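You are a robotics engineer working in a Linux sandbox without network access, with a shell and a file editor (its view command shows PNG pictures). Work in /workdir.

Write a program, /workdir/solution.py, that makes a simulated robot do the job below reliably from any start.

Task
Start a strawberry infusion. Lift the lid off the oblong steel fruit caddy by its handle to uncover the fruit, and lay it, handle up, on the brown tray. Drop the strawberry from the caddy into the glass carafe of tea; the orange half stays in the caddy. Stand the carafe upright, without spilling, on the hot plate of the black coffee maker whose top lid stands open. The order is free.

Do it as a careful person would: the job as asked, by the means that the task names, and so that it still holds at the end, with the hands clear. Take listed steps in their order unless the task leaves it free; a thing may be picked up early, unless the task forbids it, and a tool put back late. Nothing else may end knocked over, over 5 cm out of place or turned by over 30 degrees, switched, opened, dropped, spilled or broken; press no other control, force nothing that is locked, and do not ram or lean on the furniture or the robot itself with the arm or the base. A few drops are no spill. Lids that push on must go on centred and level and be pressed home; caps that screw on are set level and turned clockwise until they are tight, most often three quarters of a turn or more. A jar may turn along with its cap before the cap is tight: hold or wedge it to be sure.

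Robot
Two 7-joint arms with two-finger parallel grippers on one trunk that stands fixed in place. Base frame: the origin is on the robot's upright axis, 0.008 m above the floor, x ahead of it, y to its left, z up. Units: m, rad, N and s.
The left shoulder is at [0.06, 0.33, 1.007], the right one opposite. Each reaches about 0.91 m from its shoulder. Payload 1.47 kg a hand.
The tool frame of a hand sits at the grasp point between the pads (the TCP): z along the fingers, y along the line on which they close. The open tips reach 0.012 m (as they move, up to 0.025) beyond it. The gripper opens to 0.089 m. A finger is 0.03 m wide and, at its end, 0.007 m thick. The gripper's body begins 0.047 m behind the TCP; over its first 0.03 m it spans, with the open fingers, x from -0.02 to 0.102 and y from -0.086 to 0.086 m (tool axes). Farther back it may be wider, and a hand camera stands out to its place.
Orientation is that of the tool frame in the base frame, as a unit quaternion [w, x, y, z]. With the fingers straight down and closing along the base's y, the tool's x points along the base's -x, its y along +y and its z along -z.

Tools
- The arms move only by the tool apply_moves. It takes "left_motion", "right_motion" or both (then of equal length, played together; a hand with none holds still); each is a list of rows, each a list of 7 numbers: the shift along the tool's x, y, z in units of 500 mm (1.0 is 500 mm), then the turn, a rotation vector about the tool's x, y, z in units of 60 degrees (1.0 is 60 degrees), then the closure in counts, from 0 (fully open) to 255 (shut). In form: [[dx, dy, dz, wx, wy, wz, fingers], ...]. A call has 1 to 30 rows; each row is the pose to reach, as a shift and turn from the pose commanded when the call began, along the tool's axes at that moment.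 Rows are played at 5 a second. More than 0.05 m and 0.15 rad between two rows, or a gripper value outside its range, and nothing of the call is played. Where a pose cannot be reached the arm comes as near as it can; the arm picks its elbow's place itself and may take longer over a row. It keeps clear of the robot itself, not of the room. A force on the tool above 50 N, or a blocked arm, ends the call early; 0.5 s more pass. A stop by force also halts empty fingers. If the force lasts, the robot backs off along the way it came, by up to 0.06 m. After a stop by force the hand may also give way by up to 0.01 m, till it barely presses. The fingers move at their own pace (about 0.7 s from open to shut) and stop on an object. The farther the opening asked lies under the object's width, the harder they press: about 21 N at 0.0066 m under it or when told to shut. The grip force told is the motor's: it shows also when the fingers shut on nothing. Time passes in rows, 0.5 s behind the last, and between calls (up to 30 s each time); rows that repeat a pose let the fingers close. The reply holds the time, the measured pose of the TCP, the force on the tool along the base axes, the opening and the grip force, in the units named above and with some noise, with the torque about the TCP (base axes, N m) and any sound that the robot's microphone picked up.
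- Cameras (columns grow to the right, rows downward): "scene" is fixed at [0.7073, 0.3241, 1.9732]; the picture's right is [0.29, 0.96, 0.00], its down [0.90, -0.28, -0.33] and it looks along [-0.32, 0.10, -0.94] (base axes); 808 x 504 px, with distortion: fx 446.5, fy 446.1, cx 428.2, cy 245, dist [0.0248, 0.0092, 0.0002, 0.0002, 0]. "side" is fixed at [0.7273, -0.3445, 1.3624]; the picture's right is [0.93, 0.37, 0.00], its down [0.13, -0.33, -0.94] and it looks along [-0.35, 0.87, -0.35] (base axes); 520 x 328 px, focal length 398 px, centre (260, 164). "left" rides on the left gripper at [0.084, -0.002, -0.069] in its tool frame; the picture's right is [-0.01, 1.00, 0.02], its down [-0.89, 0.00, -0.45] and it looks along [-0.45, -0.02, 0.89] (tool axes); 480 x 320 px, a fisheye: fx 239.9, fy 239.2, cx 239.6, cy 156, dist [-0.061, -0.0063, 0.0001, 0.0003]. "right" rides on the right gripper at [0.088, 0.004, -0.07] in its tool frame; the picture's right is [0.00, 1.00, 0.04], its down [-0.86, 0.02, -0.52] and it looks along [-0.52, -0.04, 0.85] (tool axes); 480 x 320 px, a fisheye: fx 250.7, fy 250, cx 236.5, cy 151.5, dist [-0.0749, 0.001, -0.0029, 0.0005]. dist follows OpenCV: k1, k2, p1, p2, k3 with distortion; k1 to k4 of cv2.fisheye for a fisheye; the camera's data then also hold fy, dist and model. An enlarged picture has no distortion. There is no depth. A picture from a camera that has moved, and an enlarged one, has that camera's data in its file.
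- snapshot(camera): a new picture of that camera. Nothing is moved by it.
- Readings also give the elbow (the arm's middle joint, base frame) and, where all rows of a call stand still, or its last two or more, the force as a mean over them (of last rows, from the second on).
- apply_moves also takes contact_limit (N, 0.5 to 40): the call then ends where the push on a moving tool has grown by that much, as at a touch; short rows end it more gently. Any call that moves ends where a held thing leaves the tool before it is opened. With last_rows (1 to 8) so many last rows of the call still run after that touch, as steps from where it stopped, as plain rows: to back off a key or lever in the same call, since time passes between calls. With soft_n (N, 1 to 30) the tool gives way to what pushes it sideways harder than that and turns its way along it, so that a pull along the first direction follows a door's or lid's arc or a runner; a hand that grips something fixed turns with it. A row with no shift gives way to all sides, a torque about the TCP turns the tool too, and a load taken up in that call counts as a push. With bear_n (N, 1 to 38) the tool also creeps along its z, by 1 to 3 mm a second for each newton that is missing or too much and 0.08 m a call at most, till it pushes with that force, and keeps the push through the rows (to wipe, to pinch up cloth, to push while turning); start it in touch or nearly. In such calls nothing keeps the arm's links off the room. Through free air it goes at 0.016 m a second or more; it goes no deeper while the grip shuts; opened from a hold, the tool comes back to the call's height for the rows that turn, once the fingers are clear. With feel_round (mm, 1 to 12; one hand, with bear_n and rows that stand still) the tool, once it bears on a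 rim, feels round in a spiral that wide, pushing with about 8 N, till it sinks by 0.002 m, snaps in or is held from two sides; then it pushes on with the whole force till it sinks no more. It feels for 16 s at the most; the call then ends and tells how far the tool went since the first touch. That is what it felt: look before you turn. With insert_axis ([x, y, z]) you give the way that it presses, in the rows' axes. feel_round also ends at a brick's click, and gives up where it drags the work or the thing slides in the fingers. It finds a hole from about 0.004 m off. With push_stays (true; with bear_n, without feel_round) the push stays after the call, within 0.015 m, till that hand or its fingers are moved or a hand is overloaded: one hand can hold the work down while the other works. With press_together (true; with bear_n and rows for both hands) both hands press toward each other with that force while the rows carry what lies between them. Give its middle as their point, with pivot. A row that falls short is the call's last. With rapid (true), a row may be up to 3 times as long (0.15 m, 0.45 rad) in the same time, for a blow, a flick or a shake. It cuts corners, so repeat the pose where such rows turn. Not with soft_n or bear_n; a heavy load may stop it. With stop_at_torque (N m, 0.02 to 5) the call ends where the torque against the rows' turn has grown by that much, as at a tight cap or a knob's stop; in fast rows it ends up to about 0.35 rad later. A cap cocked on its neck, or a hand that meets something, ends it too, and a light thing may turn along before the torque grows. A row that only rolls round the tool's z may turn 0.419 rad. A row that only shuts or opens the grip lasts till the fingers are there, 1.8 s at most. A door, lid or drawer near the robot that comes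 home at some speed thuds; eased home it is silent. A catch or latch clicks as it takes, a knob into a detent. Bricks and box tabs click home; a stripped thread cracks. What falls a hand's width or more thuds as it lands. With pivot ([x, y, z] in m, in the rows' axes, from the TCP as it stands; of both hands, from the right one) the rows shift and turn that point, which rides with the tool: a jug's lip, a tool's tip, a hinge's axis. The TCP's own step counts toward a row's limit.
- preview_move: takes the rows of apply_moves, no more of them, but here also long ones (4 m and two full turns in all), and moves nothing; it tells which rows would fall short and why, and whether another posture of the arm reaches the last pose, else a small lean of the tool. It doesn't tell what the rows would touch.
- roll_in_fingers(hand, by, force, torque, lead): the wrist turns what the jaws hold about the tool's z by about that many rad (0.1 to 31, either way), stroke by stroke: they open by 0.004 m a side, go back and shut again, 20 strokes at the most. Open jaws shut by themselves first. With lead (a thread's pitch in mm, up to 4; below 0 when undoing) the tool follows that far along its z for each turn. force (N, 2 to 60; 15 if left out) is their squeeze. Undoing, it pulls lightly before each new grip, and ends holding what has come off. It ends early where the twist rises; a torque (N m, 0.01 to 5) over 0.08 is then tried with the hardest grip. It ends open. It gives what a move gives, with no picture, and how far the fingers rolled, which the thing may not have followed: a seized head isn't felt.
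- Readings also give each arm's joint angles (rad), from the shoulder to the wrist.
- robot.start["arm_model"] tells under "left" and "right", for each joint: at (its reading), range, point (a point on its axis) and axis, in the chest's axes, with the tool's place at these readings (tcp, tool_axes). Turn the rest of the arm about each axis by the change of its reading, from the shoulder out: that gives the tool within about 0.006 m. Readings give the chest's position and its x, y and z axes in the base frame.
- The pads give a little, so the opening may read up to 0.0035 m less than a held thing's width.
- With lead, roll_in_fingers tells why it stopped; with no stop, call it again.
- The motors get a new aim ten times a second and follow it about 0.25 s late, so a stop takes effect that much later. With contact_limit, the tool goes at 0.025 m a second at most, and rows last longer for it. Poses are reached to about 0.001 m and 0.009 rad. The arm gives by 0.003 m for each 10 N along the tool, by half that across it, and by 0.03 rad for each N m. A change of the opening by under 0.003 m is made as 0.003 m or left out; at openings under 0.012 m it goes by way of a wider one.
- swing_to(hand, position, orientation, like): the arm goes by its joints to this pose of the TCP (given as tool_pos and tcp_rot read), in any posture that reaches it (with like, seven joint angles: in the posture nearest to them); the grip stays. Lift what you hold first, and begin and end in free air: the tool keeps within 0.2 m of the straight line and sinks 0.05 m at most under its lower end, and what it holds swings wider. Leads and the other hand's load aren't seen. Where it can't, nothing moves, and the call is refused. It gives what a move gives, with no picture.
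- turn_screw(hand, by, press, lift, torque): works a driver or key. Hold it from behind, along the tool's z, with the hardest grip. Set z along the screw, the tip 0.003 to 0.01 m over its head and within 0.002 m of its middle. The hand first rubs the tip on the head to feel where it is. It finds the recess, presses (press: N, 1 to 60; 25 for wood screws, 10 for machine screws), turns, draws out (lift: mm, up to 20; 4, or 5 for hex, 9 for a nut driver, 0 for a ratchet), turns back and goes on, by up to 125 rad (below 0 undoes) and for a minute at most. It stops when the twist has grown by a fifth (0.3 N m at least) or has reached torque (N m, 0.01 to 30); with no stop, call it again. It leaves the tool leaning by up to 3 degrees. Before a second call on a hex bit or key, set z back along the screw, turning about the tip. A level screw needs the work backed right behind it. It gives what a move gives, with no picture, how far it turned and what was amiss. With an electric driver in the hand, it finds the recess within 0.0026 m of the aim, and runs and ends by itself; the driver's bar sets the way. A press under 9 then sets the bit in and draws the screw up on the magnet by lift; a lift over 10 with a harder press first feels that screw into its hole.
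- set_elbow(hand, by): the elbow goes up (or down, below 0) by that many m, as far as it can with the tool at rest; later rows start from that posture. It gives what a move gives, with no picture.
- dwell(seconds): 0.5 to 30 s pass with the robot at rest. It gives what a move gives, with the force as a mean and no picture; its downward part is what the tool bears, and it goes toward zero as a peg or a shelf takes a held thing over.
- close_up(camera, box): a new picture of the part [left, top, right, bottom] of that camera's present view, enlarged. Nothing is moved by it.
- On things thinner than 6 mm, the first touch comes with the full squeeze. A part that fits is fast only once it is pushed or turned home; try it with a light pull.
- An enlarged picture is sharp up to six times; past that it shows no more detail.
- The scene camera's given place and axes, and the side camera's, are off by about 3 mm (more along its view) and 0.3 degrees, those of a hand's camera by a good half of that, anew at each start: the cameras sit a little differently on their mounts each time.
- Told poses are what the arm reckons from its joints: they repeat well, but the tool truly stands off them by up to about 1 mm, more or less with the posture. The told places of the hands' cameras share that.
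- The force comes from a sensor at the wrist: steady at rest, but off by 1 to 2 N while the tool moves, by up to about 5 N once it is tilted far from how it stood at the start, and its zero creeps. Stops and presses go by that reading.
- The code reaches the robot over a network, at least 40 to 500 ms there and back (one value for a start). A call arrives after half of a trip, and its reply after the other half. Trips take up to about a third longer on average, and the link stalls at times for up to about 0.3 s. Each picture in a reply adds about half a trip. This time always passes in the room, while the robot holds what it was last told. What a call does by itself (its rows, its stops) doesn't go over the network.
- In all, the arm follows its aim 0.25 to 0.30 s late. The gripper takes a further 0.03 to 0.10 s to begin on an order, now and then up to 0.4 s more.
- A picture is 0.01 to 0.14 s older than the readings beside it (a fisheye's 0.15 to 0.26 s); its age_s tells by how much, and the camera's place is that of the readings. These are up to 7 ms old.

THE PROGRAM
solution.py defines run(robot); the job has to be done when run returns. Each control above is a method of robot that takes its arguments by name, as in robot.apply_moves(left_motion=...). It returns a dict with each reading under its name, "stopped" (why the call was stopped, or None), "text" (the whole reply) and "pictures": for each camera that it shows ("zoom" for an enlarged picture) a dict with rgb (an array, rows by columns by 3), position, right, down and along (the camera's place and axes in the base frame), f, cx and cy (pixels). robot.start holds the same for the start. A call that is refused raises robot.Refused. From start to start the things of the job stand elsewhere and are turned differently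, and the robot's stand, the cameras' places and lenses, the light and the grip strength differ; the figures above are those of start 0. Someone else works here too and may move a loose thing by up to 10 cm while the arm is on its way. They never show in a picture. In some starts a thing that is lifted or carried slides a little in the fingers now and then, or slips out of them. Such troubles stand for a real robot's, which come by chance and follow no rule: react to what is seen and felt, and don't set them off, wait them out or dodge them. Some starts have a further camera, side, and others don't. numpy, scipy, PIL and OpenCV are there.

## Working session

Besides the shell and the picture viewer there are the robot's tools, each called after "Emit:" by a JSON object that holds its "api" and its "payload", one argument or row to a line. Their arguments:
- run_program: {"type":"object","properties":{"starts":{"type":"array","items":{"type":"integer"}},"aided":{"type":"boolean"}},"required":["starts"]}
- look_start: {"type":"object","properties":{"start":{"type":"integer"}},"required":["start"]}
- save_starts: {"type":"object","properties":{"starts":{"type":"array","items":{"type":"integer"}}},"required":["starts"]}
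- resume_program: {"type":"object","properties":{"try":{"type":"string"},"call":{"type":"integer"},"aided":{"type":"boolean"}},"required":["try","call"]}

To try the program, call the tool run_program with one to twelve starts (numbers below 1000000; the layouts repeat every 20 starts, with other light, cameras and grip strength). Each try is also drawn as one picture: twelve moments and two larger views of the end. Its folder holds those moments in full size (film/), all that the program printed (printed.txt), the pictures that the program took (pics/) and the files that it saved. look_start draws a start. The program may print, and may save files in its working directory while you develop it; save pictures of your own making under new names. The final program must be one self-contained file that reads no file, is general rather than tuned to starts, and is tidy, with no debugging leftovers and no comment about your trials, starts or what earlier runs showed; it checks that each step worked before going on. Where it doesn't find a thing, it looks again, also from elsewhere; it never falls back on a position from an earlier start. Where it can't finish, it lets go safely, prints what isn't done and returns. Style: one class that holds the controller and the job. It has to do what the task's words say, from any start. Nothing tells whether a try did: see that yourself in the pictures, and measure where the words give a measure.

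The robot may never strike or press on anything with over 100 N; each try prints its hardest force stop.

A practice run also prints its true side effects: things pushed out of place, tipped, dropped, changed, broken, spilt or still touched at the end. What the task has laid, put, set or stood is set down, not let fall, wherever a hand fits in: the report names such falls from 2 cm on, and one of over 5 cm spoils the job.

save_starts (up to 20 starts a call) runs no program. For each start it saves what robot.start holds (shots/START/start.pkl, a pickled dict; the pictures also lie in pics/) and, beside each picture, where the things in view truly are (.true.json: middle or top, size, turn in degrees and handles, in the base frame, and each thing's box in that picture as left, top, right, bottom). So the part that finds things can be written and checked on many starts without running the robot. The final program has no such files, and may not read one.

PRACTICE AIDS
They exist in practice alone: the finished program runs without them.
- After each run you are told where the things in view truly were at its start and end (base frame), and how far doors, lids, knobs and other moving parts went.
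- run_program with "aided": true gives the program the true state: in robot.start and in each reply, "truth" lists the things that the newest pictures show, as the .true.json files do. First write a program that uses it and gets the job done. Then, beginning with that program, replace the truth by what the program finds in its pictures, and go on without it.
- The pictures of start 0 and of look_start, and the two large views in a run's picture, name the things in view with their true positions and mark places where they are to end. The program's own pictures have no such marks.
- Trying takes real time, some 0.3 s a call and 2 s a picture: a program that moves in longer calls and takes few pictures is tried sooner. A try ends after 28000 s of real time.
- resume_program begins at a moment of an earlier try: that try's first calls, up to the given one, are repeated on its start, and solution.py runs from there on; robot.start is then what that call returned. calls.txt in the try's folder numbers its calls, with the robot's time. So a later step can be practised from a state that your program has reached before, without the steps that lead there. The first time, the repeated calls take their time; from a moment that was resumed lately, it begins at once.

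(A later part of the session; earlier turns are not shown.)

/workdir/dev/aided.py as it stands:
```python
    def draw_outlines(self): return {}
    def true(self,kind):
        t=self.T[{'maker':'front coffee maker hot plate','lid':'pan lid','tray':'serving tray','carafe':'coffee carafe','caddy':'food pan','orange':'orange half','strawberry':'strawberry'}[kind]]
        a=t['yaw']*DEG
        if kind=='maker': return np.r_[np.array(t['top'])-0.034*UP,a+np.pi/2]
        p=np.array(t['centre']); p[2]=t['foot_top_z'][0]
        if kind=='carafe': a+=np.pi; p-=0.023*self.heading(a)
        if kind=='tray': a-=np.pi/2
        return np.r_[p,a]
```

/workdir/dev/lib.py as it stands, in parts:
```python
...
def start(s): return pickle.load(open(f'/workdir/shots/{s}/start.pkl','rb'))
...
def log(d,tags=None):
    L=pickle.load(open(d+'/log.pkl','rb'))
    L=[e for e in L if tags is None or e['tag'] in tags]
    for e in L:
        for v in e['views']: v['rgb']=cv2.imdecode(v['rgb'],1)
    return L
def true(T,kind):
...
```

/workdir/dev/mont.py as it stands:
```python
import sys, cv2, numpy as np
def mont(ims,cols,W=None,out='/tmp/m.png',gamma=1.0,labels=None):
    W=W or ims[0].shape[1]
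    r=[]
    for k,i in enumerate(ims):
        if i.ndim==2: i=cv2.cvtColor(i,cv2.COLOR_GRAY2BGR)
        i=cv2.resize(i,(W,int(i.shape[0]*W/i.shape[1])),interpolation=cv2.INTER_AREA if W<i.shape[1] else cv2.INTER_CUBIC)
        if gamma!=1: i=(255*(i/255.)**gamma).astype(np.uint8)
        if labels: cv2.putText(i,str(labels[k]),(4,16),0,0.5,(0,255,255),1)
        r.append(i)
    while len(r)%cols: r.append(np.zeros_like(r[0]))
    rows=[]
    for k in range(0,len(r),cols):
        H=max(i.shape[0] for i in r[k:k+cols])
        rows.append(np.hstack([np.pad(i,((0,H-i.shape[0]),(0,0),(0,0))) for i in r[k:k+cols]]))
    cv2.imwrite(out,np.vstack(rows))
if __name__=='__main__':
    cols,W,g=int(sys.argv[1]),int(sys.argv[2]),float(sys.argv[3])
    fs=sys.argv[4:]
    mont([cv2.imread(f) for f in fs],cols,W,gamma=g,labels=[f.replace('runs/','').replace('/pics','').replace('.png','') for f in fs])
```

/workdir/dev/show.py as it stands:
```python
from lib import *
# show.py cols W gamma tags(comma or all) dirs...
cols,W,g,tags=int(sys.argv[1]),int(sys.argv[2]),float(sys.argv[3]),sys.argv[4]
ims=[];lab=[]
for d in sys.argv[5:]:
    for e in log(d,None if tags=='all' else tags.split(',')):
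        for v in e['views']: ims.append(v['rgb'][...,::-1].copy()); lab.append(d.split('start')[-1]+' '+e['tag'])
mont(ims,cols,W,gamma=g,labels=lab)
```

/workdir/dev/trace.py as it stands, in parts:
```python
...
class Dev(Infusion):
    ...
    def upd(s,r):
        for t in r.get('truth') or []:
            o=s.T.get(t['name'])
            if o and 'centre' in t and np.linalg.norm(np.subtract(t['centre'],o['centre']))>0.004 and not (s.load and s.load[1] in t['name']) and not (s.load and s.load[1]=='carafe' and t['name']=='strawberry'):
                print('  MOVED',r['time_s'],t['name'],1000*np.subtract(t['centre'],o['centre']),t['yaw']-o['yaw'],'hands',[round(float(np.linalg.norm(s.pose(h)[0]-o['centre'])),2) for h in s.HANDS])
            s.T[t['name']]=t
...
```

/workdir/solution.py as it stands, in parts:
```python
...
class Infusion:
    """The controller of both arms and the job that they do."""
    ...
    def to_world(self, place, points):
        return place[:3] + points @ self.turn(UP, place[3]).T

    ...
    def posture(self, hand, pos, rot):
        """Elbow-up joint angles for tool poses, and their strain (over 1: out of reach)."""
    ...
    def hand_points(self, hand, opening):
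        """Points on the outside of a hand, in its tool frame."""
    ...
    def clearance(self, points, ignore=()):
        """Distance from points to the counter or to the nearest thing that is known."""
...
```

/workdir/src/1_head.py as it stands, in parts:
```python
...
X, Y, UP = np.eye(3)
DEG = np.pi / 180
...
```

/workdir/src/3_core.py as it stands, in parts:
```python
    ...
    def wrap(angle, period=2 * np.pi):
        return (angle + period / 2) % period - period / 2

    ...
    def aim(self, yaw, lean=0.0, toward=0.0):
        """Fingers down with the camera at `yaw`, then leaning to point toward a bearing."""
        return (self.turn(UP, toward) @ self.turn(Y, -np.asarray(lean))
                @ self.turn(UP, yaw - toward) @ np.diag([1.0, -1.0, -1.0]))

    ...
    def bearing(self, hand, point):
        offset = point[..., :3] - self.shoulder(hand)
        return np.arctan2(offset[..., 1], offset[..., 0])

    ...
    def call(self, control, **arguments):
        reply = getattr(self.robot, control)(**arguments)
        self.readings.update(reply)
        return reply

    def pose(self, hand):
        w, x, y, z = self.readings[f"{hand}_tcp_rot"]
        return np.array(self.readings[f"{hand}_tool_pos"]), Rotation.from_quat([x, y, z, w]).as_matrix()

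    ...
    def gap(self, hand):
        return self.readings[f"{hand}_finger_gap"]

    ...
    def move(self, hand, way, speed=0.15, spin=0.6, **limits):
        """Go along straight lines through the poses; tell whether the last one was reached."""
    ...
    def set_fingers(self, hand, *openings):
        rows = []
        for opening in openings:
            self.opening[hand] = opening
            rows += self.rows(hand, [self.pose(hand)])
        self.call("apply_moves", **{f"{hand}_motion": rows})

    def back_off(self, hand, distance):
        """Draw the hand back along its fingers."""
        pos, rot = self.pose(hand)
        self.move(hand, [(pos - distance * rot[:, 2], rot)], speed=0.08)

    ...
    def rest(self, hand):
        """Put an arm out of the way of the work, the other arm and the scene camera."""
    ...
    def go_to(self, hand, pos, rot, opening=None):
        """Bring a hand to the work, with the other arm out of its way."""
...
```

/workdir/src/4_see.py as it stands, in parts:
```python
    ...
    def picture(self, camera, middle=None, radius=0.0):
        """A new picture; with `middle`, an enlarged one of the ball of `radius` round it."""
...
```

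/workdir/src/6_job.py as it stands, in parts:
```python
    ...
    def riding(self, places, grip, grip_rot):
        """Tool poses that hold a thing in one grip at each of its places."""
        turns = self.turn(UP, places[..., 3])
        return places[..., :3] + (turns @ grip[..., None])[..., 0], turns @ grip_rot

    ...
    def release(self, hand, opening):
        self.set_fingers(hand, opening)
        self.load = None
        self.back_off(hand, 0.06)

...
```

View /tmp/m.png

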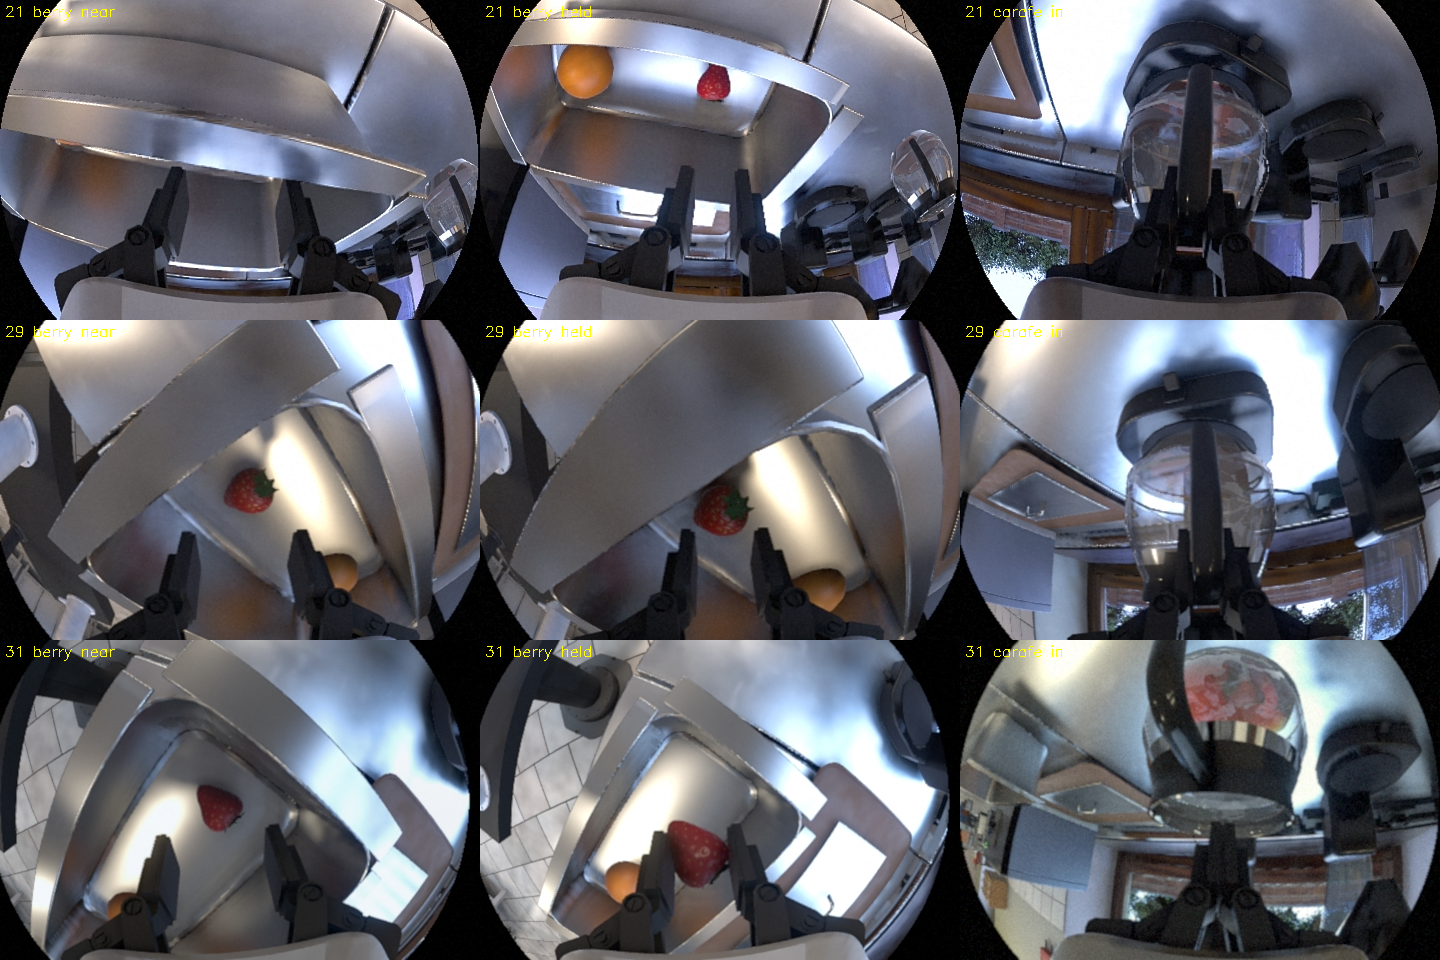

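```bash
cd /workdir/dev && python3 - <<'E'
from lib import *
from scipy.spatial.transform import Rotation as Ro
for s,p in ((21,[.601,-.07,.923]),(29,[.473,.418,.889])):
    e=log(f'../runs/010_start{s}',['berry near'])[0]; v=e['views'][0]; p0,R=e['poses']['left']
    m=(v['position']-p0)@R; c=true(e['T'],'caddy'); Rc=Ro.from_rotvec([0,0,c[3]]).as_matrix()
    print(s,'mount',m,v['along']@R,'cam in caddy',(p+R@m-c[:3])@Rc,'tcp',(p-c[:3])@Rc, e['T']['food pan']['size'])
    print((Rc.T@R).round(2))
for s in range(0,20,2):
    S=start(s)
    for h in ('left','right'):
        w,x,y,z=S[h+'_tcp_rot']; R=Ro.from_quat([x,y,z,w]).as_matrix(); v=S['pictures'][h]
        print(((v['position']-S[h+'_tool_pos'])@R*1000).round(),(v['along']@R).round(2),end=' ')
    print()
E
```

```text
21 mount [ 0.0874 -0.0026 -0.0709] [-0.588   0.0108  0.8088] cam in caddy [-0.1246  0.0309  0.1049] tcp [-0.0249  0.0589  0.061 ] [0.181, 0.32, 0.1]
[[-0.94 -0.23  0.26]
 [-0.21  0.97  0.11]
 [-0.28  0.05 -0.96]]
29 mount [ 0.0939 -0.0058 -0.0692] [-0.4644  0.0291  0.8851] cam in caddy [0.0546 0.1519 0.104 ] tcp [-0.0032  0.074   0.039 ] [0.181, 0.32, 0.1]
[[ 0.61  0.79 -0.07]
 [ 0.79 -0.62 -0.01]
 [-0.05 -0.05 -1.  ]]
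[ 85.  -3. -69.] [-0.45 -0.02  0.89] [ 88.   4. -71.] [-0.52 -0.04  0.86] 
[ 82.  -3. -65.] [-0.48  0.03  0.88] [ 85.  -4. -68.] [-0.45  0.01  0.89] 
[ 89.  -2. -67.] [-0.52  0.04  0.85] [ 92.  -3. -70.] [-0.53  0.03  0.84] 
[ 93.  -7. -70.] [-0.46 -0.06  0.89] [ 86.  -5. -72.] [-0.53 -0.05  0.84] 
[ 90.  -3. -69.] [-0.47  0.01  0.89] [ 88.  -2. -65.] [-0.49 -0.05  0.87] 
[ 89.   1. -67.] [-0.5   0.03  0.87] [ 85.  -6. -67.] [-0.54  0.01  0.84] 
[ 83.  -4. -66.] [-0.58 -0.06  0.81] [ 88.   6. -69.] [-0.45 -0.02  0.89] 
[ 84.  -1. -66.] [-0.56 -0.03  0.83] [ 88.  -0. -68.] [-0.57  0.06  0.82] 
[ 86.   4. -65.] [-0.58 -0.06  0.82] [ 82.   4. -66.] [-0.52  0.    0.85] 
[ 86.   2. -66.] [-0.52  0.01  0.85] [ 90.   2. -66.] [-0.52  0.06  0.85] 
```

```bash
cd /workdir && cat > dev/e6.py <<'E'
    def run(self):
        h='left'; self.rest('right'); self.picture('scene')
        self.counter=self.true('carafe')[2]; self.places['maker']=self.true('maker'); last=None
        for lean,r,z in [(0,72,127),(0,72,120),(0,72,114),(0,70,134),(0,76,112),(20,77,128),(20,77,120),(20,78,113),(20,79,108),(20,82,116),(35,84,119),(35,82,128),(35,82,122),(35,82,114),(35,83,108),(35,88,114),(35,88,124),(50,85,128),(50,85,121),(50,85,114),(50,86,108),(50,91,124),(50,91,116),(60,86,120),(60,86,112),(60,92,120)]:
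            c=self.places['carafe']=self.true('carafe')
            pos,rot=self.riding(c,np.array([r,0,z])/1000,self.aim(0,lean*DEG,np.pi))
            if lean!=last: self.go_to(h,pos-0.05*rot[:,2],rot,0.035)
            last=lean
            self.move(h,[(pos-0.015*rot[:,2],rot)],speed=0.05)
            ok=self.move(h,[(pos,rot)],speed=0.025,contact_limit=5); err=np.linalg.norm(self.pose(h)[0]-pos)
            self.set_fingers(h,0); self.call('dwell',seconds=0.5); self.call('snapshot',camera=h)
            t=lambda: self.T['coffee carafe']; t0=t()['tilt']; sh=np.linalg.norm(self.true('carafe')[:2]-c[:2])
            self.move(h,[(pos+0.03*UP,rot)],speed=0.03); self.call('snapshot',camera=h); t1=t()['tilt']
            self.move(h,[(pos+k*UP,rot) for k in (0.05,0.03,0.05,0.03)],speed=0.08); self.call('dwell',seconds=4); self.call('snapshot',camera=h); t2=t()['tilt']
            print('G',lean,r,z,ok,'err %.1f shift %.1f'%(1000*err,1000*sh),'tilt',t0,t1,t2,'gap',self.gap(h),self.readings[h+'_gripper_force'],'F',self.readings[h+'_contact_force'][2])
            self.move(h,[(pos,rot)],speed=0.02,contact_limit=10); self.set_fingers(h,0.035); self.back_off(h,0.03); self.picture(h)
E
cat src/1_head.py src/3_core.py src/4_see.py src/6_job.py dev/aided.py dev/e6.py dev/trace.py | sed "s/MOVED',r\['time_s'\]/MOVED',s.readings['time_s']/" > solution.py; sed -i "s/MOVED',r\['time_s'\]/MOVED',s.readings['time_s']/" dev/trace.py
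```

```text
(no output)
```

Emit:
{"api": "run_program", "payload": {
  "starts": [22],
  "aided": true
}}

```text
start 22: the program crashed; ended at 117 s after 86 calls; force stops 0; side effects: none; picture: runs/011_start22/film.png
truly, at the start (base frame, m): pan lid middle [0.642, -0.096, 0.984], turned 4.0 degrees; serving tray middle [0.915, -0.138, 0.876], turned 93.0 degrees; coffee carafe middle [0.672, 0.224, 0.935], turned -112.0 degrees; front coffee maker hot plate top [0.889, 0.271, 0.901], turned -99.0 degrees
truly, at the end (base frame, m): pan lid middle [0.642, -0.096, 0.984], turned 4.0 degrees; serving tray middle [0.915, -0.138, 0.876], turned 93.0 degrees; coffee carafe middle [0.676, 0.227, 0.935], turned -112.0 degrees; front coffee maker hot plate top [0.889, 0.271, 0.901], turned -99.0 degrees; front coffee maker switch middle [0.804, 0.284, 0.881], turned to -0.0 degrees (shut 0.0, open 44.0); middle coffee maker switch middle [0.792, 0.507, 0.881], turned to -0.0 degrees (shut 0.0, open 44.0); front coffee maker middle [0.94, 0.263, 1.012], turned -99.0 degrees; middle coffee maker lid middle [0.93, 0.491, 1.165], turned to -0.0 degrees (shut 0.0, open 100.0); middle coffee maker middle [0.928, 0.491, 1.012], turned -97.0 degrees; food pan middle [0.637, -0.098, 0.917], turned 5.0 degrees
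truly, parts that move: front coffee maker switch turns from 0 (shut) to 44 (open) degrees: -0 at the start, -0 to -0 on the way, -0 at the end; middle coffee maker switch turns from 0 (shut) to 44 (open) degrees: -0 at the start, -0 to -0 on the way, -0 at the end; middle coffee maker lid turns from 0 (shut) to 100 (open) degrees: -0 at the start, -0 to -0 on the way, -0 at the end
                                                                                                                                                                                                                                                                                                                                                                                                                                                                                                                                                                                                                                                                                                                                                                                                                                                                                                                                                                                                                                                                                                                                                                                                                                                                                                                                                                                                                                                                                                                                                                                                                                                                                                                                                                                                                                                                                                                                 
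Traceback (most recent call last):
  File "solution.py", line 760, in run
    try: d.run()
         ~~~~~^^
  File "solution.py", line 724, in run
    if lean!=last: self.go_to(h,pos-0.05*rot[:,2],rot,0.035)
                   ~~~~~~~~~~^^^^^^^^^^^^^^^^^^^^^^^^^^^^^^^
  File "solution.py", line 360, in go_to
    raise RuntimeError(f"the {hand} arm cannot get to the work")
RuntimeError: the left arm cannot get to the work
```

```bash
cd /workdir && grep "^G" runs/011_start22/printed.txt
```

```text
G 0 72 127 True err 0.6 shift 0.0 tilt 0 1 4 gap 0.0137 21.0 F -5.0
G 0 72 120 True err 0.9 shift 0.0 tilt 0 1 3 gap 0.0137 21.2 F -4.7
G 0 72 114 True err 0.8 shift 0.0 tilt 0 0 1 gap 0.0131 21.3 F -4.9
G 0 70 134 True err 1.0 shift 1.0 tilt 0 1 8 gap 0.0137 20.7 F -4.8
G 0 76 112 True err 0.5 shift 0.0 tilt 0 6 11 gap 0.0131 20.7 F -4.6
```

```bash
cd /workdir && python3 - <<'E'
p='dev/e6.py'; s=open(p).read()
s=s.replace("        for lean,r,z in [(0,72,127),(0,72,120),(0,72,114),(0,70,134),(0,76,112),","""        c=self.places['carafe']=self.true('carafe'); e=c.copy(); e[3]=c[3]+self.wrap(self.bearing(h,c)+np.pi-c[3]); e[0]+=0.02
        tr=np.linspace(c,e,6); pos,rot=self.riding(tr,np.array([.072,0,.116]),self.aim(np.pi))
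        self.go_to(h,pos[0]+0.06*UP,rot[0],0.035); self.move(h,[(pos[0],rot[0])],speed=0.04); self.set_fingers(h,0)
        self.move(h,list(zip(pos+0.015*UP,rot))+[(pos[-1],rot[-1])],speed=0.05); self.release(h,0.035); self.picture(h)
        for lean,r,z in [(0,70,116),(0,70,112),(0,72,110),(0,74,116),(0,68,118),(10,73,116),(10,73,112),(20,74,118),(20,75,112),(35,78,120),(35,79,113),""")
open(p,'w').write(s)
E
cat src/1_head.py src/3_core.py src/4_see.py src/6_job.py dev/aided.py dev/e6.py dev/trace.py > solution.py
```

```text
(no output)
```

Emit:
{"api": "run_program", "payload": {
  "starts": [22],
  "aided": true
}}

```text
start 22: the program crashed; ended at 24 s after 14 calls; force stops 0; side effects: none; picture: runs/012_start22/film.png
truly, at the start (base frame, m): pan lid middle [0.642, -0.096, 0.984], turned 4.0 degrees; serving tray middle [0.915, -0.138, 0.876], turned 93.0 degrees; coffee carafe middle [0.672, 0.224, 0.935], turned -112.0 degrees; front coffee maker hot plate top [0.889, 0.271, 0.901], turned -99.0 degrees
truly, at the end (base frame, m): pan lid middle [0.642, -0.096, 0.984], turned 4.0 degrees; serving tray middle [0.915, -0.138, 0.876], turned 93.0 degrees; coffee carafe middle [0.66, 0.207, 0.935], turned -13.0 degrees; front coffee maker hot plate top [0.889, 0.271, 0.901], turned -99.0 degrees
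truly, parts that move: front coffee maker switch turns from 0 (shut) to 44 (open) degrees: -0 at the start, -0 to -0 on the way, -0 at the end; middle coffee maker switch turns from 0 (shut) to 44 (open) degrees: -0 at the start, -0 to -0 on the way, -0 at the end; middle coffee maker lid turns from 0 (shut) to 100 (open) degrees: -0 at the start, -0 to -0 on the way, -0 at the end
                                                                                                                                                                                                                                                                                                                                                                                                                                                                                                                                                                                                                                                                                                                                                                                                                                                                                                                                                                                                                                                                                                                                                                                                                                                                                                                                                                                                                                                                                                                                                                                                                                                                                                                                                                                                                                                                                                                                 
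Traceback (most recent call last):
  File "solution.py", line 764, in run
    try: d.run()
         ~~~~~^^
  File "solution.py", line 728, in run
    if lean!=last: self.go_to(h,pos-0.05*rot[:,2],rot,0.035)
                   ~~~~~~~~~~^^^^^^^^^^^^^^^^^^^^^^^^^^^^^^^
  File "solution.py", line 360, in go_to
    raise RuntimeError(f"the {hand} arm cannot get to the work")
RuntimeError: the left arm cannot get to the work
```

```bash
cd /workdir && grep "^G" runs/012_start22/printed.txt
```

```text
(no output)
```

```bash
cd /workdir && python3 - <<'E'
import sys; sys.path.insert(0,'dev')
from lib import *
import solution as S
class R: start=start(2)
d=S.Infusion(R); print(np.array(d.arms['left']['range']))
p=np.array([[.6,.22,.99]]); b=d.bearing('left',p[0])
for a in range(-60,61,20):
    j,st=d.posture('left',p,d.aim(b+np.pi+a*S.DEG,0.6,b+a*S.DEG)[None]); j0,st0=d.posture('left',p,d.aim(b+np.pi+a*S.DEG)[None]);print(a,j.round(2),st,j0[0,6].round(2),st0)
E
```

```text
[[-3.054  3.054]
 [-2.025  2.059]
 [-3.054  3.054]
 [-0.052  3.159]
 [-3.054  3.054]
 [-1.658  3.107]
 [-3.054  3.054]]
-60 [[0.01 0.12 0.   1.95 0.7  0.98 1.53]] [0.] 2.09 [0.]
-40 [[0.08 0.01 0.   2.12 0.7  0.69 1.85]] [0.] 2.44 [0.]
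-20 [[ 0.17 -0.05  0.    2.25  0.53  0.43  2.34]] [0.448] 2.79 [0.655]
0 [[ 0.2  -0.07  0.    2.31  0.    0.3   3.14]] [1.599] 3.14 [1.599]
20 [[ 0.23 -0.05  0.    2.25 -0.53  0.43 -2.34]] [0.449] -2.79 [0.656]
40 [[ 0.32  0.01  0.    2.12 -0.7   0.69 -1.85]] [0.] -2.44 [0.]
60 [[ 0.39  0.12  0.    1.95 -0.7   0.98 -1.53]] [0.] -2.09 [0.]
```

```bash
cd /workdir && sed -i 's/self.bearing(h,c)+np.pi-c\[3\]/self.bearing(h,c)+np.pi-0.8-c[3]/' dev/e6.py && python3 - <<'E'
p='/workdir/dev/trace.py'; s=open(p).read()
s=s.replace("    try: d.run()\n","    try: d.run()\n    except Exception:\n        import traceback; print('CRASH',traceback.format_exc())\n"); open(p,'w').write(s)
E
cat src/1_head.py src/3_core.py src/4_see.py src/6_job.py dev/aided.py dev/e6.py dev/trace.py > solution.py
```

```text
(no output)
```

Emit:
{"api": "run_program", "payload": {
  "starts": [22],
  "aided": true
}}

```text
start 22: the program ran to its end; ended at 598 s after 469 calls; force stops 0; side effects: brewer1 carafe tipped; spilled 198 ml or g; something was spilt; picture: runs/013_start22/film.png
truly, at the start (base frame, m): pan lid middle [0.642, -0.096, 0.984], turned 4.0 degrees; serving tray middle [0.915, -0.138, 0.876], turned 93.0 degrees; coffee carafe middle [0.672, 0.224, 0.935], turned -112.0 degrees; front coffee maker hot plate top [0.889, 0.271, 0.901], turned -99.0 degrees
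truly, at the end (base frame, m): pan lid middle [0.642, -0.096, 0.984], turned 4.0 degrees; serving tray middle [0.915, -0.138, 0.876], turned 93.0 degrees; coffee carafe middle [0.761, 0.176, 0.952], turned -177.0 degrees; front coffee maker hot plate top [0.889, 0.271, 0.901], turned -99.0 degrees
truly, parts that move: front coffee maker switch turns from 0 (shut) to 44 (open) degrees: -0 at the start, -0 to -0 on the way, -0 at the end; middle coffee maker switch turns from 0 (shut) to 44 (open) degrees: -0 at the start, -0 to -0 on the way, -0 at the end; middle coffee maker lid turns from 0 (shut) to 100 (open) degrees: -0 at the start, -0 to -0 on the way, -0 at the end
```

```bash
cd /workdir && grep -E "^G|Error" runs/013_start22/printed.txt
```

```text
G 0 70 116 True err 0.4 shift 0.0 tilt 0 0 1 gap 0.0131 21.3 F -4.8
G 0 70 112 True err 0.9 shift 1.4 tilt 0 1 1 gap 0.0131 21.2 F -4.4
G 0 72 110 True err 0.4 shift 1.4 tilt 0 1 0 gap 0.0131 20.7 F -5.0
G 0 74 116 True err 0.4 shift 1.0 tilt 0 2 4 gap 0.0131 20.6 F -4.5
G 0 68 118 True err 1.2 shift 1.4 tilt 0 1 0 gap 0.0131 20.5 F -4.9
G 10 73 116 True err 0.5 shift 1.0 tilt 0 1 0 gap 0.0131 20.1 F -4.8
G 10 73 112 True err 0.5 shift 2.2 tilt 0 0 0 gap 0.0131 20.8 F -4.7
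G 20 74 118 True err 0.9 shift 1.0 tilt 0 1 0 gap 0.0137 20.8 F -5.1
G 20 75 112 True err 0.3 shift 1.4 tilt 0 0 0 gap 0.0131 20.4 F -4.4
G 35 78 120 True err 0.5 shift 0.0 tilt 0 1 1 gap 0.0137 20.4 F -4.8
G 35 79 113 True err 1.2 shift 0.0 tilt 0 6 6 gap 0.0137 20.5 F -5.0
G 20 77 128 True err 0.7 shift 1.4 tilt 0 1 1 gap 0.0137 20.8 F -4.6
G 20 77 120 True err 0.6 shift 0.0 tilt 0 2 4 gap 0.0137 21.0 F -5.0
G 20 78 113 True err 0.9 shift 1.0 tilt 0 5 8 gap 0.0137 20.9 F -4.7
G 20 79 108 True err 0.8 shift 0.0 tilt 0 3 3 gap 0.0131 20.9 F -4.5
G 20 82 116 True err 0.5 shift 0.0 tilt 0 9 12 gap 0.0137 20.8 F -5.1
G 35 84 119 True err 0.6 shift 0.0 tilt 0 5 7 gap 0.0137 20.7 F -4.8
G 35 82 128 True err 0.5 shift 0.0 tilt 0 0 0 gap 0.014 21.0 F -5.0
G 35 82 122 True err 1.0 shift 1.0 tilt 0 1 46 gap 0.0137 20.4 F 17.3
G 35 82 114 True err 0.9 shift 3.6 tilt 0 12 13 gap 0.014 20.5 F -2.2
G 35 83 108 True err 1.0 shift 0.0 tilt 0 12 12 gap 0.0131 21.4 F -5.3
G 35 88 114 True err 0.6 shift 1.0 tilt 0 14 15 gap 0.0137 20.9 F 0.7
G 35 88 124 True err 0.7 shift 0.0 tilt 0 6 7 gap 0.0137 21.0 F -5.5
G 50 85 128 True err 0.4 shift 0.0 tilt 0 19 47 gap 0.014 20.9 F 11.3
G 50 85 121 True err 0.5 shift 30.9 tilt 64 64 64 gap 0.0 17.3 F -0.1
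G 50 85 114 True err 0.6 shift 69.2 tilt 105 105 105 gap 0.0 16.6 F 0.7
G 50 86 108 False err 171.2 shift 0.0 tilt 105 105 105 gap 0.0 17.2 F 0.2
G 50 91 124 False err 173.6 shift 0.0 tilt 105 105 105 gap 0.0 16.8 F 0.4
G 50 91 116 False err 175.2 shift 0.0 tilt 105 105 105 gap 0.0 17.2 F 0.0
    raise RuntimeError(f"the {hand} arm cannot get to the work")
RuntimeError: the left arm cannot get to the work
```

```bash
cd /workdir && python3 - <<'E'
import re
p='dev/e6.py'; s=open(p).read()
i=s.index("        for lean,r,z in ["); j=s.index("\n",i)
s=s[:i]+"        for lean,r,z in [(35,78,124),(35,76,124),(35,80,124),(35,78,127),(35,78,130),(35,78,121),(35,75,120),(35,74,124),(35,82,122),(35,80,127),(35,78,124),(31,76,122),(31,78,124),(31,74,119),(40,79,125),(40,81,127),(40,77,122),(35,78,124),(35,76,122),(35,76,127)]:"+s[j:]
s=s.replace("(0.05,0.03,0.05,0.03)","(0.015,0.035,0.015,0.03)").replace("'F',self.readings[h+'_contact_force'][2])","'F',self.readings[h+'_contact_force'][2],'Tq %.2f'%(self.readings[h+'_torque']@rot[:,1]),'z',np.round(1000*(np.array(t()['foot_top_z'])-self.counter)))")
open(p,'w').write(s)
E
cat src/1_head.py src/3_core.py src/4_see.py src/6_job.py dev/aided.py dev/e6.py dev/trace.py > solution.py; python3 -c "import solution"
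```

```text
(no output)
```

Emit:
{"api": "run_program", "payload": {
  "starts": [22,42],
  "aided": true
}}

```text
start 22: the program ran to its end; ended at 409 s after 324 calls; force stops 0; side effects: none; picture: runs/014_start22/film.png
truly, at the start (base frame, m): pan lid middle [0.642, -0.096, 0.984], turned 4.0 degrees; serving tray middle [0.915, -0.138, 0.876], turned 93.0 degrees; coffee carafe middle [0.672, 0.224, 0.935], turned -112.0 degrees; front coffee maker hot plate top [0.889, 0.271, 0.901], turned -99.0 degrees
truly, at the end (base frame, m): pan lid middle [0.642, -0.096, 0.984], turned 4.0 degrees; serving tray middle [0.915, -0.138, 0.876], turned 93.0 degrees; coffee carafe middle [0.678, 0.225, 0.935], turned -61.0 degrees; front coffee maker hot plate top [0.889, 0.271, 0.901], turned -99.0 degrees; front coffee maker switch middle [0.804, 0.284, 0.881], turned to -0.0 degrees (shut 0.0, open 44.0); middle coffee maker switch middle [0.792, 0.507, 0.881], turned to -0.0 degrees (shut 0.0, open 44.0); front coffee maker middle [0.94, 0.263, 1.012], turned -99.0 degrees; middle coffee maker middle [0.928, 0.491, 1.012], turned -97.0 degrees; middle coffee maker lid middle [0.93, 0.491, 1.165], turned to -0.0 degrees (shut 0.0, open 100.0); food pan middle [0.637, -0.098, 0.917], turned 5.0 degrees
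truly, parts that move: front coffee maker switch turns from 0 (shut) to 44 (open) degrees: -0 at the start, -0 to -0 on the way, -0 at the end; middle coffee maker switch turns from 0 (shut) to 44 (open) degrees: -0 at the start, -0 to -0 on the way, -0 at the end; middle coffee maker lid turns from 0 (shut) to 100 (open) degrees: -0 at the start, -0 to -0 on the way, -0 at the end

start 42: the program ran to its end; ended at 424 s after 323 calls; force stops 0; side effects: none; picture: runs/014_start42/film.png
truly, at the start (base frame, m): pan lid middle [0.642, -0.096, 0.984], turned 4.0 degrees; serving tray middle [0.915, -0.138, 0.876], turned 93.0 degrees; coffee carafe middle [0.672, 0.224, 0.935], turned -112.0 degrees; front coffee maker hot plate top [0.889, 0.271, 0.901], turned -99.0 degrees
truly, at the end (base frame, m): pan lid middle [0.642, -0.096, 0.984], turned 4.0 degrees; serving tray middle [0.915, -0.138, 0.876], turned 93.0 degrees; coffee carafe middle [0.671, 0.239, 0.935], turned -59.0 degrees; front coffee maker hot plate top [0.889, 0.271, 0.901], turned -99.0 degrees; front coffee maker switch middle [0.804, 0.284, 0.881], turned to -0.0 degrees (shut 0.0, open 44.0); middle coffee maker switch middle [0.792, 0.507, 0.881], turned to -0.0 degrees (shut 0.0, open 44.0); front coffee maker middle [0.94, 0.263, 1.012], turned -99.0 degrees; middle coffee maker lid middle [0.93, 0.491, 1.165], turned to -0.0 degrees (shut 0.0, open 100.0); middle coffee maker middle [0.928, 0.491, 1.012], turned -97.0 degrees; food pan middle [0.637, -0.098, 0.917], turned 5.0 degrees
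truly, parts that move: front coffee maker switch turns from 0 (shut) to 44 (open) degrees: -0 at the start, -0 to -0 on the way, -0 at the end; middle coffee maker switch turns from 0 (shut) to 44 (open) degrees: -0 at the start, -0 to -0 on the way, -0 at the end; middle coffee maker lid turns from 0 (shut) to 100 (open) degrees: -0 at the start, -0 to -0 on the way, -0 at the end
```

```bash
cd /workdir && ls -d runs/01*; grep -hE "^G|Error|left the tool" runs/014_start{22,42}/printed.txt
```

```text
runs/010_start21
runs/010_start22
runs/010_start23
runs/010_start25
runs/010_start26
runs/010_start27
runs/010_start28
runs/010_start29
runs/010_start30
runs/010_start31
runs/011_start22
runs/012_start22
runs/013_start22
runs/014_start22
runs/014_start42
G 35 78 124 True err 0.7 shift 0.0 tilt 0 0 0 gap 0.0137 20.9 F -5.4 Tq 0.29 z [ 30. 165.]
G 35 76 124 True err 1.1 shift 0.0 tilt 0 20 20 gap 0.0137 20.5 F -3.5 Tq 0.02 z [ -6. 183.]
G 35 80 124 True err 0.9 shift 0.0 tilt 0 1 11 gap 0.0137 21.1 F -5.3 Tq 0.25 z [  6. 175.]
G 35 78 127 True err 1.1 shift 1.4 tilt 0 20 21 gap 0.014 21.0 F -0.7 Tq -0.06 z [ -6. 185.]
G 35 78 130 True err 0.6 shift 0.0 tilt 0 21 21 gap 0.014 21.5 F -0.1 Tq -0.14 z [ -7. 186.]
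G 35 78 121 True err 0.7 shift 0.0 tilt 0 1 1 gap 0.0137 20.5 F -5.3 Tq 0.26 z [ 29. 166.]
G 35 75 120 True err 0.6 shift 1.0 tilt 0 0 0 gap 0.0137 21.4 F -5.3 Tq 0.33 z [ 30. 165.]
G 35 74 124 True err 0.7 shift 0.0 tilt 0 21 22 gap 0.0137 21.0 F -0.2 Tq -0.08 z [ -7. 187.]
G 35 82 122 True err 1.1 shift 0.0 tilt 0 1 19 gap 0.0137 21.1 F -0.5 Tq -0.24 z [ -5. 181.]
G 35 80 127 True err 0.7 shift 1.0 tilt 0 0 1 gap 0.0137 19.9 F -5.4 Tq 0.29 z [ 29. 166.]
G 35 78 124 True err 0.6 shift 0.0 tilt 0 1 1 gap 0.0137 20.9 F -4.7 Tq 0.35 z [ 29. 166.]
G 31 76 122 True err 0.4 shift 0.0 tilt 0 0 0 gap 0.0137 21.3 F -5.1 Tq 0.31 z [ 30. 165.]
G 31 78 124 True err 0.9 shift 1.4 tilt 0 1 11 gap 0.0137 21.1 F -4.8 Tq 0.26 z [  8. 176.]
G 31 74 119 True err 0.4 shift 1.4 tilt 0 1 1 gap 0.0137 20.8 F -5.1 Tq 0.30 z [ 27. 165.]
G 40 79 125 True err 1.0 shift 1.4 tilt 0 21 20 gap 0.0137 21.4 F -3.3 Tq 0.04 z [ -6. 183.]
G 40 81 127 True err 0.3 shift 0.0 tilt 0 20 19 gap 0.014 20.5 F -0.9 Tq -0.03 z [ -5. 182.]
G 40 77 122 True err 0.4 shift 0.0 tilt 0 20 20 gap 0.0137 21.1 F -1.4 Tq -0.11 z [ -6. 183.]
G 35 78 124 True err 0.5 shift 1.0 tilt 0 0 1 gap 0.0137 21.1 F -4.8 Tq 0.36 z [ 30. 167.]
G 35 76 122 True err 0.7 shift 0.0 tilt 0 0 0 gap 0.0137 21.0 F -4.9 Tq 0.28 z [ 30. 165.]
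G 35 76 127 True err 0.5 shift 0.0 tilt 0 19 21 gap 0.014 21.6 F -0.8 Tq -0.03 z [ -7. 186.]
G 35 78 124 True err 0.8 shift 0.0 tilt 0 0 0 gap 0.0136 27.5 F -4.3 Tq 0.40 z [ 30. 166.]
G 35 76 124 True err 0.3 shift 1.0 tilt 0 1 0 gap 0.0136 28.0 F -4.3 Tq 0.42 z [ 30. 165.]
G 35 80 124 True err 0.6 shift 0.0 tilt 0 0 0 gap 0.0136 27.7 F -4.3 Tq 0.43 z [ 30. 164.]
G 35 78 127 True err 0.7 shift 0.0 tilt 0 21 21 gap 0.0139 27.6 F 0.0 Tq 0.10 z [ -7. 186.]
G 35 78 130 True err 0.4 shift 1.0 tilt 0 22 22 gap 0.0139 27.7 F 0.4 Tq 0.09 z [ -7. 187.]
G 35 78 121 True err 0.8 shift 0.0 tilt 0 1 0 gap 0.0136 28.5 F -3.9 Tq 0.47 z [ 30. 166.]
G 35 75 120 True err 0.5 shift 0.0 tilt 0 1 0 gap 0.0136 27.4 F -4.0 Tq 0.48 z [ 30. 166.]
G 35 74 124 True err 0.4 shift 0.0 tilt 0 21 19 gap 0.0136 27.5 F -0.6 Tq 0.10 z [ -6. 182.]
G 35 82 122 True err 0.4 shift 0.0 tilt 0 1 0 gap 0.0136 28.0 F -4.1 Tq 0.46 z [ 30. 166.]
G 35 80 127 True err 0.3 shift 0.0 tilt 0 0 0 gap 0.0136 28.0 F -4.0 Tq 0.45 z [ 30. 166.]
G 35 78 124 True err 0.3 shift 0.0 tilt 0 1 1 gap 0.0136 27.6 F -4.2 Tq 0.41 z [ 30. 167.]
G 31 76 122 True err 0.4 shift 1.3 tilt 0 0 0 gap 0.0136 27.6 F -4.2 Tq 0.39 z [ 30. 166.]
G 31 78 124 True err 0.8 shift 0.0 tilt 0 0 0 gap 0.0136 27.6 F -4.0 Tq 0.36 z [ 31. 166.]
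G 31 74 119 True err 1.5 shift 1.4 tilt 0 0 1 gap 0.0136 28.0 F -4.1 Tq 0.37 z [ 29. 166.]
G 40 79 125 True err 0.5 shift 0.0 tilt 0 0 21 gap 0.0136 28.1 F -2.2 Tq 0.13 z [ -6. 185.]
G 40 81 127 True err 0.6 shift 1.0 tilt 0 0 0 gap 0.0139 27.6 F -4.0 Tq 0.44 z [ 30. 165.]
G 40 77 122 True err 0.5 shift 0.0 tilt 0 0 0 gap 0.0 22.4 F 8.5 Tq -0.00 z [  0. 135.]
G 35 78 124 True err 0.8 shift 0.0 tilt 0 1 1 gap 0.0136 28.1 F -4.3 Tq 0.37 z [ 29. 165.]
  STOP stopped in row 2 (left hand): the held thing left the tool; the commanded p
G 35 76 122 True err 0.3 shift 0.0 tilt 0 0 0 gap 0.0 21.5 F 2.1 Tq -0.01 z [  0. 135.]
  STOP stopped in row 5 (left hand): the held thing left the tool; the commanded p
G 35 76 127 True err 0.7 shift 0.0 tilt 0 0 0 gap 0.0 22.6 F 1.1 Tq 0.01 z [  0. 135.]
```

```bash
cd /workdir
for s in 22 25 26 27 28 30 31; do echo -n "$s "; grep -E "^pick" runs/010_start$s/printed.txt | awk '{printf "%s %.2f ask %.2f | ",$2,$3,$NF}'; grep -E "^berry (held|low)" runs/010_start$s/printed.txt | awk '{printf "%s %s ; ",$(NF-1),$NF}'; echo; done
python3 - <<'E'
import sys; sys.path.insert(0,'dev')
from lib import *
import solution as S
class R: start=start(2)
d=S.Infusion(R)
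for s,p in ((21,[.601,-.07,.923]),(29,[.473,.418,.889])):
    e=log(f'runs/010_start{s}',['berry near'])[0]; v=e['views'][0]; p0,Rm=e['poses']['left']
    d.mounts['left']['position']=(v['position']-p0)@Rm; c=true(e['T'],'caddy'); d.places={'caddy':c}; d.counter=c[2]
    P=d.hand_points('left',0.051); cl=d.clearance(p+P@Rm.T,('counter',)); o=np.argsort(cl)[:3]
    print(s,[(P[i].round(3).tolist(),round(float(cl[i]),4)) for i in o])
    # rim of caddy in tool frame
    for loc in ([(-.073,y,.1) for y in (.02,.06,.1)]+[(-.09,y,.1) for y in (.02,.04,.06)] if s==21 else [(x,y,.1) for y in (.138,.16) for x in (-.04,0,.04,.07)]+[(.073,y,.1) for y in (0.02,.07,.12)]):
        print('   ',((d.to_world(c,np.array(loc))-p)@Rm*1000).round(),end='')
    print()
E
```

```text
22 left 2.20 ask 0.32 | right 1.04 ask 0.77 | 3.1 0.0331 ; 3.3 0.0331 ; 
25 left 0.18 ask 0.05 | right 0.00 ask 0.74 | 5.4 0.0315 ; 5.4 0.0315 ; 
26 left 0.20 ask 0.02 | right 0.00 ask 0.85 | 2.8 0.0323 ; 3.2 0.0323 ; 
27 left 0.00 ask 0.16 | right 0.41 ask 0.78 | 2.8 0.0346 ; 2.5 0.0346 ; 
28 left 0.00 ask 0.12 | right 0.69 ask 0.38 | 1.8 0.0323 ; 2.3 0.0323 ; 
30 left 0.09 ask 0.09 | right 2.34 ask 0.14 | 2.6 0.0324 ; 2.1 0.0324 ; 
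31 left 0.00 ask 0.31 | right 0.82 ask 0.67 | 5.4 0.0325 ; 6.0 0.0325 ; 
21 [([0.024, 0.014, -0.047], 0.0093), ([0.014, 0.046, -0.047], 0.011), ([0.007, 0.074, -0.051], 0.0117)]
    [ 42. -25. -54.]    [ 34.  14. -50.]    [ 26.  53. -46.]    [ 58. -21. -58.]    [ 54.  -2. -56.]    [ 50.  18. -54.]
29 [([0.105, 0.01, -0.063], 0.0042), ([0.007, -0.074, -0.051], 0.0079), ([0.007, 0.074, -0.051], 0.0086)]
    [ 25. -71. -59.]    [ 50. -40. -61.]    [ 74.  -8. -64.]    [ 93.  15. -66.]    [ 42. -85. -59.]    [ 67. -53. -62.]    [ 91. -22. -64.]    [110.   2. -66.]    [  1.  90. -66.]    [ 41.  59. -66.]    [ 80.  29. -66.]
```

```bash
cd /workdir/dev && python3 show.py 3 640 1 "scene first" ../runs/009_start{4,18} ../runs/010_start*
```

```text
(no output)
```

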